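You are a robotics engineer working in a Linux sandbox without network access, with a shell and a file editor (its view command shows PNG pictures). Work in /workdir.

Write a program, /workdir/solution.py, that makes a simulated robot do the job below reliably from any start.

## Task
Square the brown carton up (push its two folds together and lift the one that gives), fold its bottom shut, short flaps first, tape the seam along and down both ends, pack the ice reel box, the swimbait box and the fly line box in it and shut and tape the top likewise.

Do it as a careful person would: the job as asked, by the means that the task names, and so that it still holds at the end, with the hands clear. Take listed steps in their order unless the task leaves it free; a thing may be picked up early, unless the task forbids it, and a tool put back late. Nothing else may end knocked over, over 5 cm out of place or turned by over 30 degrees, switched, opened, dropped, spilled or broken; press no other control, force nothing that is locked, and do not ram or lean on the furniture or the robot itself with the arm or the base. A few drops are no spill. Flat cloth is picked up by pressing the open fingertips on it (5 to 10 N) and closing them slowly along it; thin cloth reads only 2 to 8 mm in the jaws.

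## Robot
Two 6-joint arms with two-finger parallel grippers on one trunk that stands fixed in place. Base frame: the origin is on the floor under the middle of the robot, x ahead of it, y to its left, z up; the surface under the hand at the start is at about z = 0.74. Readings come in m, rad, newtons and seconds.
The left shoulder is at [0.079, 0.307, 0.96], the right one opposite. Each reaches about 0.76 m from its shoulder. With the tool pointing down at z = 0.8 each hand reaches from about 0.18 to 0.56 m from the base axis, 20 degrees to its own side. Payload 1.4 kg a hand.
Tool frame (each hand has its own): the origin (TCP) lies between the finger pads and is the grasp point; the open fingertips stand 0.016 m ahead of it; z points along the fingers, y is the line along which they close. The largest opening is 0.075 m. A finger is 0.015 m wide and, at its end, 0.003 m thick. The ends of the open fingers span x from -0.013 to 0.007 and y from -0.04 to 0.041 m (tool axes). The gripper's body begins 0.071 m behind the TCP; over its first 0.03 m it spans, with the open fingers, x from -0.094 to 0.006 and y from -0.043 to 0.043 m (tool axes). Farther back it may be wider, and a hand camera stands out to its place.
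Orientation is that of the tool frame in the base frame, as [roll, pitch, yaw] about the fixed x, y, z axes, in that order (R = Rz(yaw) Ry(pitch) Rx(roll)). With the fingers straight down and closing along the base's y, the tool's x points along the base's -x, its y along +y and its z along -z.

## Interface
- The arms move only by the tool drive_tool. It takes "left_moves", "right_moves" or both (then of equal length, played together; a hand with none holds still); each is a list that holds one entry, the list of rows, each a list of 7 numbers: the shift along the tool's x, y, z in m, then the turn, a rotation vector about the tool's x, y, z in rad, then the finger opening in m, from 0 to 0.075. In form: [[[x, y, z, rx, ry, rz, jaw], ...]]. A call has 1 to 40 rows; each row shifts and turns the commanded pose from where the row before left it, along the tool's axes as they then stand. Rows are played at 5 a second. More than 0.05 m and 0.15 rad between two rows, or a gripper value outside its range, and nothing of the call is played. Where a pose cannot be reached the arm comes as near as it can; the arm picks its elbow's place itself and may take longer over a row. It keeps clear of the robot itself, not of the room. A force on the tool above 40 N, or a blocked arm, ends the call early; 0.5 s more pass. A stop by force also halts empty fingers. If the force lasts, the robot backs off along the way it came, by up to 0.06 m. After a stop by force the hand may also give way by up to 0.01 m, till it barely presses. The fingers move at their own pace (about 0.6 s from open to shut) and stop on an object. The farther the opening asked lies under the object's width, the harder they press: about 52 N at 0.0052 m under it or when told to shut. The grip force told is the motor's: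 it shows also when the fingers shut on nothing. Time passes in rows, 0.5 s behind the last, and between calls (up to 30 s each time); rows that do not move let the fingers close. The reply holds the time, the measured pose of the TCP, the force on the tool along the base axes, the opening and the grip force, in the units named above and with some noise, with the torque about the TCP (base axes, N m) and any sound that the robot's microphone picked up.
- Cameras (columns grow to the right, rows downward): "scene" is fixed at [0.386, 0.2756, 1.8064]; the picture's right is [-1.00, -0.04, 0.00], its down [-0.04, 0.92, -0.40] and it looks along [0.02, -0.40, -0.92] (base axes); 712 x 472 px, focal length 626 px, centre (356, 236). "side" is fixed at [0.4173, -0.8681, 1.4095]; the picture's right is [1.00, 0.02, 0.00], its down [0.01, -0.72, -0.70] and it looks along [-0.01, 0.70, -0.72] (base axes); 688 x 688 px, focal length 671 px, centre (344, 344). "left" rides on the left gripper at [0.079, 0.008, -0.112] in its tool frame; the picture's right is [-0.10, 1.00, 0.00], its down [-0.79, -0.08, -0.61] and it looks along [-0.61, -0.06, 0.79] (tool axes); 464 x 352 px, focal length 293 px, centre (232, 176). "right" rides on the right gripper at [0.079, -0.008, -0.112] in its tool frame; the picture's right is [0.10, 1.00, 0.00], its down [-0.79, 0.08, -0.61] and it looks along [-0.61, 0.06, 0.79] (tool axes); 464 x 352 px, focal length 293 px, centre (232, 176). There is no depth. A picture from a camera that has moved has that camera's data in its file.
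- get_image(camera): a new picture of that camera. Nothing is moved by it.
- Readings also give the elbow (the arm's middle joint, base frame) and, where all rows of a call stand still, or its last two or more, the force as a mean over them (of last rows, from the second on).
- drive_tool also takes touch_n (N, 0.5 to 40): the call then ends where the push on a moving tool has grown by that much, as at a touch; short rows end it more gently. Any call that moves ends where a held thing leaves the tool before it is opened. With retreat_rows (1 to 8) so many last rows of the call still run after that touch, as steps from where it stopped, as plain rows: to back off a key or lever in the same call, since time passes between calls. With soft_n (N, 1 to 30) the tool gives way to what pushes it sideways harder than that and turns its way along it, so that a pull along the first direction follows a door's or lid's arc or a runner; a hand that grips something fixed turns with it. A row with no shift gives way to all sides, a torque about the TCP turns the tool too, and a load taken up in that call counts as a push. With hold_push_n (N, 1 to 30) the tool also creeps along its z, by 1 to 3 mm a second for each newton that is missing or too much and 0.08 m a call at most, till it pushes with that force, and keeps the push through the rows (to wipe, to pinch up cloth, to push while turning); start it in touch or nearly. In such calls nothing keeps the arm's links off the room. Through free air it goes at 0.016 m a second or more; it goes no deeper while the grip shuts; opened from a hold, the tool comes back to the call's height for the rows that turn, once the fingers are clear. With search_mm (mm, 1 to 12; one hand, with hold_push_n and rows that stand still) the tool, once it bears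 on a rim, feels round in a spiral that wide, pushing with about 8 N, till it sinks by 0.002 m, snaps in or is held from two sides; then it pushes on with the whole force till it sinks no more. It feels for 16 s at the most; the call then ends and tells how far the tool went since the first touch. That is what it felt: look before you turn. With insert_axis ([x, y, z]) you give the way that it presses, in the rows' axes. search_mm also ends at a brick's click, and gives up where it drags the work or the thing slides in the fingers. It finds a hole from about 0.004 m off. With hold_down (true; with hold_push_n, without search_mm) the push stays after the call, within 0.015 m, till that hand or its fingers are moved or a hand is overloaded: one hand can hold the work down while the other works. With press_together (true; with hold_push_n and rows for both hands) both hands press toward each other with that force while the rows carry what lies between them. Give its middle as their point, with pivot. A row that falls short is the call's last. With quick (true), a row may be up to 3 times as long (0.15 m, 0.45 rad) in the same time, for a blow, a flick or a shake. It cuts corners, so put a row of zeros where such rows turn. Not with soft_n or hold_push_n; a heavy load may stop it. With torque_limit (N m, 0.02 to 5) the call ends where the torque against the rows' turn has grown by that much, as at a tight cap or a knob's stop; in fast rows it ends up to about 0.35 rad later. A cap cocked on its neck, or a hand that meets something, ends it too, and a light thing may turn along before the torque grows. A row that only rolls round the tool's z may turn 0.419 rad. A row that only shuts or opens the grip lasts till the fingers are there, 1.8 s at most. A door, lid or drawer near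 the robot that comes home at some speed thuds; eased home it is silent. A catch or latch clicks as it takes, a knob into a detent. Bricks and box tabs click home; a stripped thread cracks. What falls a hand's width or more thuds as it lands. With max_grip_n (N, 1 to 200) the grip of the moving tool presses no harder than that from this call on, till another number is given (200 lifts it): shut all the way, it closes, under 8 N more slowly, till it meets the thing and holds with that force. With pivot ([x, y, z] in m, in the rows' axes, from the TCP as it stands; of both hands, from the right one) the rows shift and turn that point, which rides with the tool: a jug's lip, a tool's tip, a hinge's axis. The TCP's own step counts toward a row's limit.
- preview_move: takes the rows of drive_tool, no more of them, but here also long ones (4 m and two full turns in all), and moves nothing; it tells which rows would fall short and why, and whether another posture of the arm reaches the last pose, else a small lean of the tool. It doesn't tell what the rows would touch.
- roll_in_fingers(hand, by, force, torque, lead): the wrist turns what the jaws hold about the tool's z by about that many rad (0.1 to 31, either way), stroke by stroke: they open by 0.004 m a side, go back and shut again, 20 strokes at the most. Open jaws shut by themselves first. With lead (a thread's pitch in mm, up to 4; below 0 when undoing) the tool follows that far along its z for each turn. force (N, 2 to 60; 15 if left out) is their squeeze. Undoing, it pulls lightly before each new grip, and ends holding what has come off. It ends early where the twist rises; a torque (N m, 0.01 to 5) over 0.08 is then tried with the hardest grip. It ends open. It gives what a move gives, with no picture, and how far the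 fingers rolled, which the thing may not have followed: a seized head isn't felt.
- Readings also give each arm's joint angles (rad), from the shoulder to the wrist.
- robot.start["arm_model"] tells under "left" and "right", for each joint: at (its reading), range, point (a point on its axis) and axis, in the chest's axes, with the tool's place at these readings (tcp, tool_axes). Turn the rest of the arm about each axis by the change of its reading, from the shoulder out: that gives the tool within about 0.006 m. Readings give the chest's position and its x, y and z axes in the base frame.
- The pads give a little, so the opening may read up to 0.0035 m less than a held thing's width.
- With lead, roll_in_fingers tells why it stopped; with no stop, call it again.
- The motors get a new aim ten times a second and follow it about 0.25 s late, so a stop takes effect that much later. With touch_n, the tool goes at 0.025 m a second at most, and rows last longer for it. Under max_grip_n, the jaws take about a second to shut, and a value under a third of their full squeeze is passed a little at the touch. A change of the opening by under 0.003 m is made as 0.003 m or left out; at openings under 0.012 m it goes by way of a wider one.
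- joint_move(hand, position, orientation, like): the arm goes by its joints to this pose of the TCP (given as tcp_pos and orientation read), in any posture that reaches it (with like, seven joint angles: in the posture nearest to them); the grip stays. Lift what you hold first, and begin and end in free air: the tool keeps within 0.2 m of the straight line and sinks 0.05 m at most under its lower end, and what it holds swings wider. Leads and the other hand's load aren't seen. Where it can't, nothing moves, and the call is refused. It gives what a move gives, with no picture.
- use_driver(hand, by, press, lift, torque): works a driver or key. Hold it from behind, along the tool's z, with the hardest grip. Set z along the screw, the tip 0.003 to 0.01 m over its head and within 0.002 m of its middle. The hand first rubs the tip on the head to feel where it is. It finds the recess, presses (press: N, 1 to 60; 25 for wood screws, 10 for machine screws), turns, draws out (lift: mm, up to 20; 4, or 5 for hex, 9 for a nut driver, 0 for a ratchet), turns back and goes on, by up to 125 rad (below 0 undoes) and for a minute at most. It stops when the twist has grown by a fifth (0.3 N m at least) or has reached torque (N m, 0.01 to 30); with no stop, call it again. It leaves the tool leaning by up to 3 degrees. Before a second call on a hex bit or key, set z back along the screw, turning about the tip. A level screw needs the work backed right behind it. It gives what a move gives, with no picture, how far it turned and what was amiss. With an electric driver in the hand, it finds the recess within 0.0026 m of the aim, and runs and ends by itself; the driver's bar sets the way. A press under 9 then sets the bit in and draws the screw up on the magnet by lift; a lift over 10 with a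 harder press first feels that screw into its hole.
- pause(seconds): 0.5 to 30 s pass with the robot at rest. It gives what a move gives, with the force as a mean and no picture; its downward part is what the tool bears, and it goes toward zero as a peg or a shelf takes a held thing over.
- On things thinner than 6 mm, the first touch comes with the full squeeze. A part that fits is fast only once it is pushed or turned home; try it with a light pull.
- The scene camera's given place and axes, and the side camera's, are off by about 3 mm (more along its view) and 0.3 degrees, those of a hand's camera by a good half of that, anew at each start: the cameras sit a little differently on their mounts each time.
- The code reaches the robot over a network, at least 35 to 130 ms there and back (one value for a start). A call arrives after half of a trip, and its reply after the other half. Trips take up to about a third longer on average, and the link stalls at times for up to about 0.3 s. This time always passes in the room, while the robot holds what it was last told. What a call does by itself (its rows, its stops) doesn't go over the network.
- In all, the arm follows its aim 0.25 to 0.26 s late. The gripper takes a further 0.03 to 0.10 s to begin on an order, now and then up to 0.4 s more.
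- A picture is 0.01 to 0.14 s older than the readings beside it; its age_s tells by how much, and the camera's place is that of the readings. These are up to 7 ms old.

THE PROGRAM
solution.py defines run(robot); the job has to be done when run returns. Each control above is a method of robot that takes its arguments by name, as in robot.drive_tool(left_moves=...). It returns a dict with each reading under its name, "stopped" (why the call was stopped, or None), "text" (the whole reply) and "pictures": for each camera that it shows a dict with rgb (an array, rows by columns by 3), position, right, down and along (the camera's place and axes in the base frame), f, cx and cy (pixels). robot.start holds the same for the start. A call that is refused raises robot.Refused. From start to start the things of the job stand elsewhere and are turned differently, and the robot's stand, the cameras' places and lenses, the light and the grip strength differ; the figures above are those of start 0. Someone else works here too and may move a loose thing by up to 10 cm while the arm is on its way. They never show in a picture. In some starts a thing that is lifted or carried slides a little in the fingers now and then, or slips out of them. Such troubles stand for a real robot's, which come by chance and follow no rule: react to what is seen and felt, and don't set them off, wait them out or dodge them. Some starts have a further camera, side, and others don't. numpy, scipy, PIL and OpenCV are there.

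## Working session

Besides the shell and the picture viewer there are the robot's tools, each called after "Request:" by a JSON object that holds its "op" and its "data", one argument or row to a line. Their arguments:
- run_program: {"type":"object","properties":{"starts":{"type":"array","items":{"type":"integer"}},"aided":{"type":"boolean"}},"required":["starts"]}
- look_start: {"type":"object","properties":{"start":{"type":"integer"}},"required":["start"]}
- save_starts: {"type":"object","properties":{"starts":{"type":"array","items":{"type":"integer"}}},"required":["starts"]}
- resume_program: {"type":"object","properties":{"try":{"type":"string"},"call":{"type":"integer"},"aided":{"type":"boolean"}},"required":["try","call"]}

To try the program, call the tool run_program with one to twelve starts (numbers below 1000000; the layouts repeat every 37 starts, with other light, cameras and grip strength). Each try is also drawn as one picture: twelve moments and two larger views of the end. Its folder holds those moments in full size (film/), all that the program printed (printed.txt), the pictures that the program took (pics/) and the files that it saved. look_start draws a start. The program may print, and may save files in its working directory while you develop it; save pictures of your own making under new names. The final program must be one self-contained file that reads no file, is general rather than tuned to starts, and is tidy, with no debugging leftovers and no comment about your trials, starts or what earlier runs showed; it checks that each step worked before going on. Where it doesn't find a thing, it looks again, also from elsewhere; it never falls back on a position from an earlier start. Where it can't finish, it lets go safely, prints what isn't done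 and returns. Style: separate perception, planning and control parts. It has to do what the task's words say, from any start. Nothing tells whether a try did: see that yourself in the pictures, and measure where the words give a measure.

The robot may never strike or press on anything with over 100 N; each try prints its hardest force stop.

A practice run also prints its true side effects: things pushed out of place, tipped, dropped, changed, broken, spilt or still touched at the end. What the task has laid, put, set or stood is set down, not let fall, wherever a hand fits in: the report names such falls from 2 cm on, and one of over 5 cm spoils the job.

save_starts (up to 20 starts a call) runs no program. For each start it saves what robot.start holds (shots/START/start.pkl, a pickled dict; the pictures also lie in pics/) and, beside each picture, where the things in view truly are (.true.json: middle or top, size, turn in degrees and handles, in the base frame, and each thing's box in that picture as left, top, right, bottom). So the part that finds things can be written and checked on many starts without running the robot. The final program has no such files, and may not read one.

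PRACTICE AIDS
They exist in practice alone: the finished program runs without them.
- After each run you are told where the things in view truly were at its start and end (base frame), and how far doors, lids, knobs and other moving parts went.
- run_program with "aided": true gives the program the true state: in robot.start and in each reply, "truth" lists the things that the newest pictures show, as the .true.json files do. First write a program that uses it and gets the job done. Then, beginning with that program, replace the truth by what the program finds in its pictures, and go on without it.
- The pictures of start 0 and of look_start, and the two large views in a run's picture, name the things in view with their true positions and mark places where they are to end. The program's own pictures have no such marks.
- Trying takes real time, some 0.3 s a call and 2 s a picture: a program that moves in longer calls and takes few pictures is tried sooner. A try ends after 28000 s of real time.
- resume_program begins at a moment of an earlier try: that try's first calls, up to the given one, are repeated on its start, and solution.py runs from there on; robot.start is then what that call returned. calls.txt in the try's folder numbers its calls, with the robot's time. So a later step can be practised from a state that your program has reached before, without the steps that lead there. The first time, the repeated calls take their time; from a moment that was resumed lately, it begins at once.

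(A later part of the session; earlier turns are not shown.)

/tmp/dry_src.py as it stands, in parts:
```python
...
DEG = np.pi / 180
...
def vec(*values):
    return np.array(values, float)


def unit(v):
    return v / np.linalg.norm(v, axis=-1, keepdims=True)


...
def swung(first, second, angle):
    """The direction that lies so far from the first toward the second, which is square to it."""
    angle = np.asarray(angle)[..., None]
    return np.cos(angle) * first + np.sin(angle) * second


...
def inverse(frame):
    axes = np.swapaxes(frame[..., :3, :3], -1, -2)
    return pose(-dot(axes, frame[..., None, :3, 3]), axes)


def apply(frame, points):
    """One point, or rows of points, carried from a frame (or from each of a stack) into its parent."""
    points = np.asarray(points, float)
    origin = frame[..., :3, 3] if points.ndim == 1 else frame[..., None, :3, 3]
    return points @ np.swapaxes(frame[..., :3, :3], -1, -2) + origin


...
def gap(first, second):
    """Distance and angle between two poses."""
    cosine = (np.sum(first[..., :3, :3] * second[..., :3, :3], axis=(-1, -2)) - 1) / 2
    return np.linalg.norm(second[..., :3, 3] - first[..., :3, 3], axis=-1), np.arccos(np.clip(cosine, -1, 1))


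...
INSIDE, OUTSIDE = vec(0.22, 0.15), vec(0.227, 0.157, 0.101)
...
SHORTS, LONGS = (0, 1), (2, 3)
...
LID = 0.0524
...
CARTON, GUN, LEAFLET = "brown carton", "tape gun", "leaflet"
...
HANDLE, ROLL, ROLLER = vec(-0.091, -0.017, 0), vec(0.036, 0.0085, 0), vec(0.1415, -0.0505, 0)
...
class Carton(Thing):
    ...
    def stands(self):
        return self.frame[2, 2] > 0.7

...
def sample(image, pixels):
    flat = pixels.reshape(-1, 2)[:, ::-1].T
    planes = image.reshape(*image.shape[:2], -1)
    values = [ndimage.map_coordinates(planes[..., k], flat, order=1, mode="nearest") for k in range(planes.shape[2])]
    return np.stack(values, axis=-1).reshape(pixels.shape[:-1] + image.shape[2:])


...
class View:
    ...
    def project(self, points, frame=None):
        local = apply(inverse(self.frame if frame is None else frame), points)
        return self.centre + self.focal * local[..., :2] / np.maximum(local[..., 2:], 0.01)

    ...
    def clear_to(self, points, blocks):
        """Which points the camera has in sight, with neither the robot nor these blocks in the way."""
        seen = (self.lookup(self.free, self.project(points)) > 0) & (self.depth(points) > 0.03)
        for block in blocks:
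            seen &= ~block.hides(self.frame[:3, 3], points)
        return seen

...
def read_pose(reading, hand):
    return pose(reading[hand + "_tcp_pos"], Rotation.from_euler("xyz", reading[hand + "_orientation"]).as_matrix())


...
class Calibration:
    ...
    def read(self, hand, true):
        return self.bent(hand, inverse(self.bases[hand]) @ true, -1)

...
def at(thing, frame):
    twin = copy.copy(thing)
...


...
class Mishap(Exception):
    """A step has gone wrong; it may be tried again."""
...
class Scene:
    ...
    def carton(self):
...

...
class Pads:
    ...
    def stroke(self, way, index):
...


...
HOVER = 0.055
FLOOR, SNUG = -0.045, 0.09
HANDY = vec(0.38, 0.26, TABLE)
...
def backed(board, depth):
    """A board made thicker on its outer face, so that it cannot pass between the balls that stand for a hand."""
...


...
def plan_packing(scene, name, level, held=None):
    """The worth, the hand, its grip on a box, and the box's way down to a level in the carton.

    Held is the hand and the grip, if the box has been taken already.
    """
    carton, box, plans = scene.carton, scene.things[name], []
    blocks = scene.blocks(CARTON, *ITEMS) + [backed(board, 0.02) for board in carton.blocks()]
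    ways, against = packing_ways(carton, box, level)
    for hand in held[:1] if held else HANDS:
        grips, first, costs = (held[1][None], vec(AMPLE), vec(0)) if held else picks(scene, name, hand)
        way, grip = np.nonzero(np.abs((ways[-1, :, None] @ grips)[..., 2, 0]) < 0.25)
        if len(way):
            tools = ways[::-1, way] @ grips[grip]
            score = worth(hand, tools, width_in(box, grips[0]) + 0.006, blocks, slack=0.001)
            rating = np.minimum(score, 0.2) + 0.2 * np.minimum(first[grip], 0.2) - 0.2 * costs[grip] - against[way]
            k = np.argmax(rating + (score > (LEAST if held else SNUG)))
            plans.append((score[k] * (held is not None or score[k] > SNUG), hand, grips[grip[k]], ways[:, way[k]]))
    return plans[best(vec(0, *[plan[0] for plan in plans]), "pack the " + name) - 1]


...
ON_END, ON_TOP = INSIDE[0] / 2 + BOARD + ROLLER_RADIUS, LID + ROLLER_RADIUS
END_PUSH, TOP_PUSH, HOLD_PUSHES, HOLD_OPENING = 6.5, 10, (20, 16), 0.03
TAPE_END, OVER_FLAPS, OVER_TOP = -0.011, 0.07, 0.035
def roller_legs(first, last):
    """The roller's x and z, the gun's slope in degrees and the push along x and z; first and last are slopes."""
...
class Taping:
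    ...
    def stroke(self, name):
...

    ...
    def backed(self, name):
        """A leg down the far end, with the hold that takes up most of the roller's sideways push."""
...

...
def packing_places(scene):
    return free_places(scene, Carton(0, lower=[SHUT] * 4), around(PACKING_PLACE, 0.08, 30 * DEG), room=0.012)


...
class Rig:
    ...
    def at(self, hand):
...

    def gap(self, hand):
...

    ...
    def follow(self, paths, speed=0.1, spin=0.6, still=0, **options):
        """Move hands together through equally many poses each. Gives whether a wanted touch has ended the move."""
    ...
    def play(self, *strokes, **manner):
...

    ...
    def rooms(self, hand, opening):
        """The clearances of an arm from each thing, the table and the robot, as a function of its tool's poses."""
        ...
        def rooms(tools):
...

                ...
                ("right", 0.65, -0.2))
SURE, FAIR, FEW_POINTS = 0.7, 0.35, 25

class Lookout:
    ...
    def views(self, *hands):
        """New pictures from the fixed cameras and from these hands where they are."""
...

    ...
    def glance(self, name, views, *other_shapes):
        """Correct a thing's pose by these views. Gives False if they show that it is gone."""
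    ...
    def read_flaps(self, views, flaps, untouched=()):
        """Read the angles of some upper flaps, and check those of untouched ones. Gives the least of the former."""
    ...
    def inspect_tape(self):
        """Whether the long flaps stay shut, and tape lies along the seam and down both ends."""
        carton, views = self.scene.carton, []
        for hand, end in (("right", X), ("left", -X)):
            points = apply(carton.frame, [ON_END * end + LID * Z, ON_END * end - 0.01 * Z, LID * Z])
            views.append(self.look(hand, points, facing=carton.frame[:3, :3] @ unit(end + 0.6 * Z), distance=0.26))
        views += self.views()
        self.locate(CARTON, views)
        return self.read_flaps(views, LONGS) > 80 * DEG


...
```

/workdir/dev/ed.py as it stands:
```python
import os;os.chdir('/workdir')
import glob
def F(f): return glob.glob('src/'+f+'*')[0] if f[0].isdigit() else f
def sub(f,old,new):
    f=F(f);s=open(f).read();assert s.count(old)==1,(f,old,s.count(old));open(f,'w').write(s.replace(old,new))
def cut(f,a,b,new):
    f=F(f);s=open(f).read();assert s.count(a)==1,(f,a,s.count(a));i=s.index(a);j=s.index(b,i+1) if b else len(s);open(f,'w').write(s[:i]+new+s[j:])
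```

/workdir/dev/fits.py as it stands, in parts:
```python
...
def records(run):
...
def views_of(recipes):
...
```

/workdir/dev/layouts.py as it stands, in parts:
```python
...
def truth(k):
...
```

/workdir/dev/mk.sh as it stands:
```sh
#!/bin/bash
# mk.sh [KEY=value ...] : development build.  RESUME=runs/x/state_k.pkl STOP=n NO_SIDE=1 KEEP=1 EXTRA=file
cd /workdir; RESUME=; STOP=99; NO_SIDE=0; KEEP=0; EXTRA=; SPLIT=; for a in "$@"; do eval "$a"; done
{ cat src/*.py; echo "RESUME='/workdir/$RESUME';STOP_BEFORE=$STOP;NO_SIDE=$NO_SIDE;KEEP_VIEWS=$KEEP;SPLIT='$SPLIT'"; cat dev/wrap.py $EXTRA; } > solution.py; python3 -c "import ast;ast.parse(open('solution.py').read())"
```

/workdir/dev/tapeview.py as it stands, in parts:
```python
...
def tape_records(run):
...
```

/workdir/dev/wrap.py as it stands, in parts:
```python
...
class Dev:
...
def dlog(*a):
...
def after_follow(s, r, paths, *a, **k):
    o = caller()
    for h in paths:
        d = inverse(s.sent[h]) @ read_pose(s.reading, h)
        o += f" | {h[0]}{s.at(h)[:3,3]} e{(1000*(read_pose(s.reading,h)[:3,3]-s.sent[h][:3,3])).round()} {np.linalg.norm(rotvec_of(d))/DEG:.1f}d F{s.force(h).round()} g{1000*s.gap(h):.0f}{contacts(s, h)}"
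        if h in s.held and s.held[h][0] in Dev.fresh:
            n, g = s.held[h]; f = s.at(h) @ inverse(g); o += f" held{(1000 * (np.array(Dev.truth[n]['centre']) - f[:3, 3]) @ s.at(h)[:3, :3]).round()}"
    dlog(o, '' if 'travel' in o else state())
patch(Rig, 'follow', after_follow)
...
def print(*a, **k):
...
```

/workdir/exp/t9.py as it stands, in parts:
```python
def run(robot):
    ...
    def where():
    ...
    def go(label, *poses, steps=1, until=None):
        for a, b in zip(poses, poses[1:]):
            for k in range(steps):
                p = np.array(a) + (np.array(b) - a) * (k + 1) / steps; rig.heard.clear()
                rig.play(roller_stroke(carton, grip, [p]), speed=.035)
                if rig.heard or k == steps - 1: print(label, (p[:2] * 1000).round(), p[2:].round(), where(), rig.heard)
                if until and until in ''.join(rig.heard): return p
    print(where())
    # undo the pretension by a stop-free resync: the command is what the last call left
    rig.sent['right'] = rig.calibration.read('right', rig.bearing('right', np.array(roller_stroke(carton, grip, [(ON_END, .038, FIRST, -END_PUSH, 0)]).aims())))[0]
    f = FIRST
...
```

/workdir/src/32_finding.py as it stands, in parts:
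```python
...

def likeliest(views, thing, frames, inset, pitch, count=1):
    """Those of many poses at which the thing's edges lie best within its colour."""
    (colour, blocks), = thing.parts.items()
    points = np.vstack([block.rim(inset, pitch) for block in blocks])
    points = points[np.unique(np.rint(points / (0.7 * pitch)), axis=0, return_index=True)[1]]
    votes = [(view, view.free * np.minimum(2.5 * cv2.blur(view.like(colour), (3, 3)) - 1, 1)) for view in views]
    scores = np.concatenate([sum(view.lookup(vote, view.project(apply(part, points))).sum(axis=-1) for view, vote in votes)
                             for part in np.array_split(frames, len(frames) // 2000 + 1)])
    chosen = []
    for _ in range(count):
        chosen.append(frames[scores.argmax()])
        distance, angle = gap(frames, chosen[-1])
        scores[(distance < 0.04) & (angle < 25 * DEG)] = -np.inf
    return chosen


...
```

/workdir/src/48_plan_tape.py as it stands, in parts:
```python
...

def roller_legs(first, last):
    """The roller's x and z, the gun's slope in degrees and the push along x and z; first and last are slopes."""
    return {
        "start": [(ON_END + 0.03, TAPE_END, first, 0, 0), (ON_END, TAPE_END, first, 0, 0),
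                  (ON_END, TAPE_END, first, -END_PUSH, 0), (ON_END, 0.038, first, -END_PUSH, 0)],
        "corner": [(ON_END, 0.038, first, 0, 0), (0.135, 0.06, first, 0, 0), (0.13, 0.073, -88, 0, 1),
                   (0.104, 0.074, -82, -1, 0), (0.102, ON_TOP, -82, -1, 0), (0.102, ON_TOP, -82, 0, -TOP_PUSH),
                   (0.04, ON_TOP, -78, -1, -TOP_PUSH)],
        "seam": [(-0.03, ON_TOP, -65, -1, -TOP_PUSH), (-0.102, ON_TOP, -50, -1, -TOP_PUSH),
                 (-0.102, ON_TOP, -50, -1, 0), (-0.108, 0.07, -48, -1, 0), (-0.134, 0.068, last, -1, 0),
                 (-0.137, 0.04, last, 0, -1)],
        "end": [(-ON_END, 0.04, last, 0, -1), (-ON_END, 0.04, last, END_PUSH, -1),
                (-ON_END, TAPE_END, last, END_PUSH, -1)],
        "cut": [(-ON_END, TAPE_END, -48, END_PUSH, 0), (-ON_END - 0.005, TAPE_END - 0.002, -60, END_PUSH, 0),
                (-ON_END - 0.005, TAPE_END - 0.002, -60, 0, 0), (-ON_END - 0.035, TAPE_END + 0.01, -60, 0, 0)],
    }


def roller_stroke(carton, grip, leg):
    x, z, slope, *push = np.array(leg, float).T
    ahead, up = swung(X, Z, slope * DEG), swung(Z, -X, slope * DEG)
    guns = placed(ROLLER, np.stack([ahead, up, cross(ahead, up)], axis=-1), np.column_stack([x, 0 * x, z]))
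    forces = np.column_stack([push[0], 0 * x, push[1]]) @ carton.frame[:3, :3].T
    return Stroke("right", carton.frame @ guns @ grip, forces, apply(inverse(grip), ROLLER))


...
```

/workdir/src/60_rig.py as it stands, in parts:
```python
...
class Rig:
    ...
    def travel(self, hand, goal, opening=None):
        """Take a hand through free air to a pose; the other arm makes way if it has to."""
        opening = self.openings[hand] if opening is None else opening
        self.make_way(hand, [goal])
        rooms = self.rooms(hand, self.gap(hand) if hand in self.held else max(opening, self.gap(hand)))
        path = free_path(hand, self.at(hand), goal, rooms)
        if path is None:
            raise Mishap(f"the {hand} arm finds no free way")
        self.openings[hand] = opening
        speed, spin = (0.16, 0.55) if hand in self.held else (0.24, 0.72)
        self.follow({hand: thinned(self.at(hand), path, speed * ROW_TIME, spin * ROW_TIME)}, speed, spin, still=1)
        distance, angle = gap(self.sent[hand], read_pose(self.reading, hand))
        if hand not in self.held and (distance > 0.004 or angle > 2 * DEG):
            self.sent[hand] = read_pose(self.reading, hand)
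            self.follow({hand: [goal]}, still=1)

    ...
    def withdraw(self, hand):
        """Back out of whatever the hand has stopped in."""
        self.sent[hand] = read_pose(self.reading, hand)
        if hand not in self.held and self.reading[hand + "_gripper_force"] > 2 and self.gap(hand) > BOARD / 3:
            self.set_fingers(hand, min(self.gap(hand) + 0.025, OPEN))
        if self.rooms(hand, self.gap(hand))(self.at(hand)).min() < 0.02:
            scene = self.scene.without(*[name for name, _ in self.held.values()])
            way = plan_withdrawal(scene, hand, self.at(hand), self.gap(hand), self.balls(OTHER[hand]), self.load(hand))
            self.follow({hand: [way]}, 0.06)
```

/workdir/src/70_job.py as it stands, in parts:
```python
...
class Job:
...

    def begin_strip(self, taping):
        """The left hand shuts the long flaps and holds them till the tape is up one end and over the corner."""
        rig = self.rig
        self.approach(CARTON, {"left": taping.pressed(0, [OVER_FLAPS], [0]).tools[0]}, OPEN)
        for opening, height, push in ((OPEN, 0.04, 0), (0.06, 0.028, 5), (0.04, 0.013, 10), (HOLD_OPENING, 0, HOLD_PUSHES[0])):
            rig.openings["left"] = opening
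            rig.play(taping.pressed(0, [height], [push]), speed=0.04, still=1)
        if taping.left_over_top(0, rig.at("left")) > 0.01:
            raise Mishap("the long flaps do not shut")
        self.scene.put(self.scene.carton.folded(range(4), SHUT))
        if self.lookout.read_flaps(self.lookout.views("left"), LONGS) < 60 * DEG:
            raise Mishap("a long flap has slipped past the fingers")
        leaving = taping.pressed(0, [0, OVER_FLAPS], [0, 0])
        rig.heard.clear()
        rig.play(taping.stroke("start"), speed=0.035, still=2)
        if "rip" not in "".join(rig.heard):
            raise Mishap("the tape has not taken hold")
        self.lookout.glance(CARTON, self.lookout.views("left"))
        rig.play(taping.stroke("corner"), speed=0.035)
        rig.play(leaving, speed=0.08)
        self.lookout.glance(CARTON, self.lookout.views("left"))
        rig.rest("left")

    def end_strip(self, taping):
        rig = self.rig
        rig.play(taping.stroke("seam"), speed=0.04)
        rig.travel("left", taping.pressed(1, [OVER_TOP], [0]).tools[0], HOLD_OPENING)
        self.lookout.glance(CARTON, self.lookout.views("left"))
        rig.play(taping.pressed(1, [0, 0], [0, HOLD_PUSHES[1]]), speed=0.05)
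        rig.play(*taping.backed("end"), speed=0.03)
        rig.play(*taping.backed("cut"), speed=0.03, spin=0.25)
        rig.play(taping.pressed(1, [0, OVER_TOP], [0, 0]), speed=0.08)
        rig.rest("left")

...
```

```bash
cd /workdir
cat > /tmp/e.py <<'E'
exec(open('/workdir/dev/ed.py').read())
cut('48','def roller_legs','def roller_stroke','''def roller_legs(first, last):
    """The roller's x and z, the gun's slope in degrees and the push along x and z; first and last are slopes.

    The tape parts if the roller takes hold again far from where it left off, so the corners are rounded closely.
    """
    return {
        "start": [(ON_END + 0.03, TAPE_END, first, 0, 0), (ON_END, TAPE_END, first, 0, 0),
                  (ON_END, TAPE_END, first, -END_PUSH, 0), (ON_END, 0.042, first, -END_PUSH, 0)],
        "corner": [(ON_END, 0.042, first, 0, 0), (0.134, 0.058, first, 0, 0), (0.129, 0.072, -86, 0, 0),
                   (0.105, 0.072, -82, 0, 0), (0.103, ON_TOP, -82, 0, 0), (0.103, ON_TOP, -82, 0, -TOP_PUSH),
                   (0.04, ON_TOP, -78, -1, -TOP_PUSH)],
        "seam": [(-0.03, ON_TOP, -65, -1, -TOP_PUSH), (-0.102, ON_TOP, -50, -1, -TOP_PUSH),
                 (-0.102, ON_TOP, -50, -1, 0), (-0.112, 0.07, -48, 0, 0), (-0.136, 0.068, last, 0, 0),
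                 (-0.138, 0.041, last, 0, 0)],
        "end": [(-ON_END, 0.041, last, 0, 0), (-ON_END, 0.041, last, END_PUSH, 0),
                (-ON_END, TAPE_END, last, END_PUSH, -1)],
        "cut": [(-ON_END, TAPE_END, -48, END_PUSH, 0), (-ON_END - 0.005, TAPE_END - 0.002, -60, END_PUSH, 0),
                (-ON_END - 0.005, TAPE_END - 0.002, -60, 0, 0), (-ON_END - 0.035, TAPE_END + 0.01, -60, 0, 0)],
    }


''')
sub('60','''        self.sent[hand] = read_pose(self.reading, hand)
        if hand not in self.held and self.reading''','''        if hand not in self.held and self.reading''')
sub('60','''        if self.rooms(hand, self.gap(hand))(self.at(hand)).min() < 0.02:
''','''        if self.rooms(hand, self.gap(hand))(self.at(hand)).min() < 0.02:
            self.follow({hand: [self.at(hand)]}, 0.06)
''')
sub('70','''        rig.heard.clear()
        rig.play(taping.stroke("start"), speed=0.035, still=2)
        if "rip" not in "".join(rig.heard):
            raise Mishap("the tape has not taken hold")
        self.lookout.glance(CARTON, self.lookout.views("left"))
        rig.play(taping.stroke("corner"), speed=0.035)
''','''        self.roll_on(taping.stroke("start"), speed=0.035, still=2)
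        self.lookout.glance(CARTON, self.lookout.views("left"))
        self.roll_on(taping.stroke("corner"), speed=0.035)
''')
sub('70','''        rig.play(taping.stroke("seam"), speed=0.04)''','''        self.roll_on(taping.stroke("seam"), speed=0.04)''')
sub('70','''        rig.play(*taping.backed("end"), speed=0.03)''','''        self.roll_on(*taping.backed("end"), speed=0.03)''')
sub('70','''    def begin_strip(self, taping):''','''    def roll_on(self, *strokes, **manner):
        """Lay tape, which is heard to come off the roll and must not be heard to part."""
        self.rig.heard.clear()
        self.rig.play(*strokes, **manner)
        sounds = " ".join(self.rig.heard)
        if "rip" not in sounds or "snap" in sounds:
            raise Mishap("the tape has parted" if "rip" in sounds else "the tape has not taken hold")

    def begin_strip(self, taping):''')
sub('32','''def likeliest(''','''def tape_contrasts(views, carton):
    """For spots along the seam and down both ends, how much the middle differs from the card on both sides of it."""
    tracks = [(np.linspace(-0.09, 0.09, 10)[:, None] * X + LID * Z, Z)]
    tracks += [(end * OUTSIDE[0] / 2 + vec(0.038, 0.026, 0.014)[:, None] * Z, end) for end in (X, -X)]
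    across, contrasts = vec(-0.05, -0.044, -0.009, -0.005, 0.005, 0.009, 0.044, 0.05)[:, None] * Y, []
    for spots, face in tracks:
        points, seen = apply(carton.frame, spots[:, None] + across), []
        for view in views:
            looks = np.dstack([sample(view.chroma, view.project(points)), 0.5 * np.log(sample(view.light, view.project(points)))])
            clear = view.clear_to(points, ()) & (unit(view.frame[:3, 3] - points) @ carton.frame[:3, :3] @ face > 0.25)
            sides = [np.where(clear[:, side].all(axis=1) & clear[:, 2:6].all(axis=1),
                              np.linalg.norm(np.median(looks[:, 2:6], axis=1) - looks[:, side].mean(axis=1), axis=1), np.nan)
                     for side in (slice(0, 2), slice(6, 8))]
            seen.append(np.fmin(*sides))
        contrasts.append(np.fmax.reduce(seen))
    return np.concatenate(contrasts)


def likeliest(''')
E
python3 /tmp/e.py; cat > /tmp/tc.py <<'E'
import sys;sys.argv=['x']
exec(open('/workdir/dev/tapeview.py').read())
for s in (0,1,5):
    for r in tape_records(f'runs/077_start{s}'):
        V=views_of(r[3]);print(s,tape_contrasts(V,r[6]).round(2));print('  hands',tape_contrasts(V[:2],r[6]).round(2))
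    # bare reference: shift across so that the middle lies on bare card
    R=[r for r in records(f'runs/077_start{s}') if r[1]=='refined' and r[4].name==CARTON and r[6].stands() and r[6].upper[2:].max()<.3 and r[6].upper[:2].min()>1.3][-1]
    print('  bare ends',tape_contrasts(views_of(R[3]),R[6])[10:].round(2))
E
python3 /tmp/tc.py 2>&1 | tail -20
```

```text
0 [0.59 0.56 0.52 0.51 0.52 0.51 0.51 0.53 0.54 0.52 0.02 0.47 0.43 0.68 0.69 0.7 ]
  hands [ nan  nan  nan 0.19 0.13 0.12 0.24 0.38 0.46 0.32 0.01 0.47 0.43 0.68 0.69 0.7 ]
  bare ends [0.02 0.02 0.01 0.02 0.02 0.02]
1 [0.23 0.38 0.15 0.14 0.25 0.3  0.36 0.44 0.48 0.53 0.41 0.29 0.28 0.84 0.8  0.74]
  hands [0.16 0.38 0.15 0.12 0.25 0.3  0.31 0.31 0.29 0.25 0.32 0.29 0.28 0.84 0.8  0.74]
  bare ends [0.01 0.01 0.01 0.01 0.01 0.01]
5 [0.59 0.6  0.6  0.6  0.6  0.61 0.65 0.66 0.64 0.6  0.16 0.17 0.16 0.9  0.84 0.8 ]
  hands [0.22 0.17 0.24 0.32 0.38 0.43 0.43 0.38 0.26 0.15 0.16 0.17 0.16 0.9  0.84 0.8 ]
  bare ends [nan nan nan nan nan nan]
```

```bash
cd /workdir; cat > /tmp/e.py <<'E'
exec(open('/workdir/dev/ed.py').read())
sub('32','vec(0.038, 0.026, 0.014)','vec(0.04, 0.03, 0.02)')
sub('62','        return self.read_flaps(views, LONGS) > 80 * DEG','        return self.read_flaps(views, LONGS) > 80 * DEG and not np.any(tape_contrasts(views, self.scene.carton) < BARE)')
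sub('62','SURE, FAIR, FEW_POINTS = 0.7, 0.35, 25','SURE, FAIR, FEW_POINTS, BARE = 0.7, 0.35, 25, 0.05')
sub('46','FLOOR, SNUG = -0.045, 0.09','FLOOR, SNUG = -0.045, 0.07')
sub('46','rating = np.minimum(score, 0.2)','rating = 2 * np.minimum(score, 0.2)')
sub('49','30 * DEG), room=0.012)','20 * DEG), room=0.012,\n                       overhang=0.045)')
E
python3 /tmp/e.py; cat >> dev/wrap.py <<'E'
_tape_contrasts = tape_contrasts if 'tape_contrasts' in globals() else None
def tape_contrasts(*a):
    r = _tape_contrasts(*a); dlog('TAPE', r.round(2)); return r
def roller_note(rig):
    if rig.held.get('right', [0])[0] != GUN or GUN not in Dev.truth or 'handles' not in Dev.truth[GUN]: return ''
    F = inverse(rig.scene.carton.frame); g = F @ rig.at('right') @ inverse(rig.held['right'][1]); t = Dev.truth[GUN]
    c, h = (apply(F, vec(*p)) for p in (t['centre'], t['handles'][0]))
    a = np.arctan2((c - h)[2], (c - h)[0]) - np.arctan2(.017, .091); r = c + ROLLER[0] * swung(X, Z, a) + ROLLER[1] * swung(Z, -X, a)
    return f" roller{(1000*apply(g, ROLLER)).round()} true{(1000*r).round()}" if abs(r[1]) < .03 and abs(r[0]) < .2 else ''
E
sed -i "s/    dlog(o, '' if 'travel' in o else state())/    dlog(o + (roller_note(s) if 'right' in paths else ''), '' if 'travel' in o else state())/" dev/wrap.py
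(python3 dev/dryrun.py 6 0 > /tmp/dry_a.txt 2>&1 & python3 dev/dryrun.py 3 16 > /tmp/dry_b.txt 2>&1; wait); cat /tmp/dry_a.txt /tmp/dry_b.txt
```

```text
 6 Ti S sq pr f35 f29 f22 f11 tape G G S r23 r24 pl Pl13 Pl13 Tf Pl10 Pl10 Pl19 Pl19 pl f39 f29 f22 f12 tape G G | 757s 272 calls, cpu 73s
 0 Ts Tf S sq pr f35 f29 f22 f11 tape G G S r24 r23 pl Ti Pl16 Pl16 Pl12 Pl12 Pl20 Pl20 pl f39 f31 f22 f12 tape G G | 779s 280 calls, cpu 67s
 3 Ti S sq pr f35 f29 f22 f11 tape G G S r23 r24 pl Pl13 Pl13 Tf Pl10 Pl10 Pl19 Pl19 pl f39 f29 f22 f12 tape G G | 768s 271 calls, cpu 72s
16 Ti Ts S sq pr f35 f29 f22 f11 tape G G S r23 r24 pl Pl13 Pl13 Pl10 Pl10 Pl19 Pl19 pl f39 f31 f22 f12 tape G G | 762s 271 calls, cpu 60s
```

```bash
cd /workdir; dev/mk.sh; rm -rf /tmp/src_080; cp -r src /tmp/src_080
```

```text
(no output)
```

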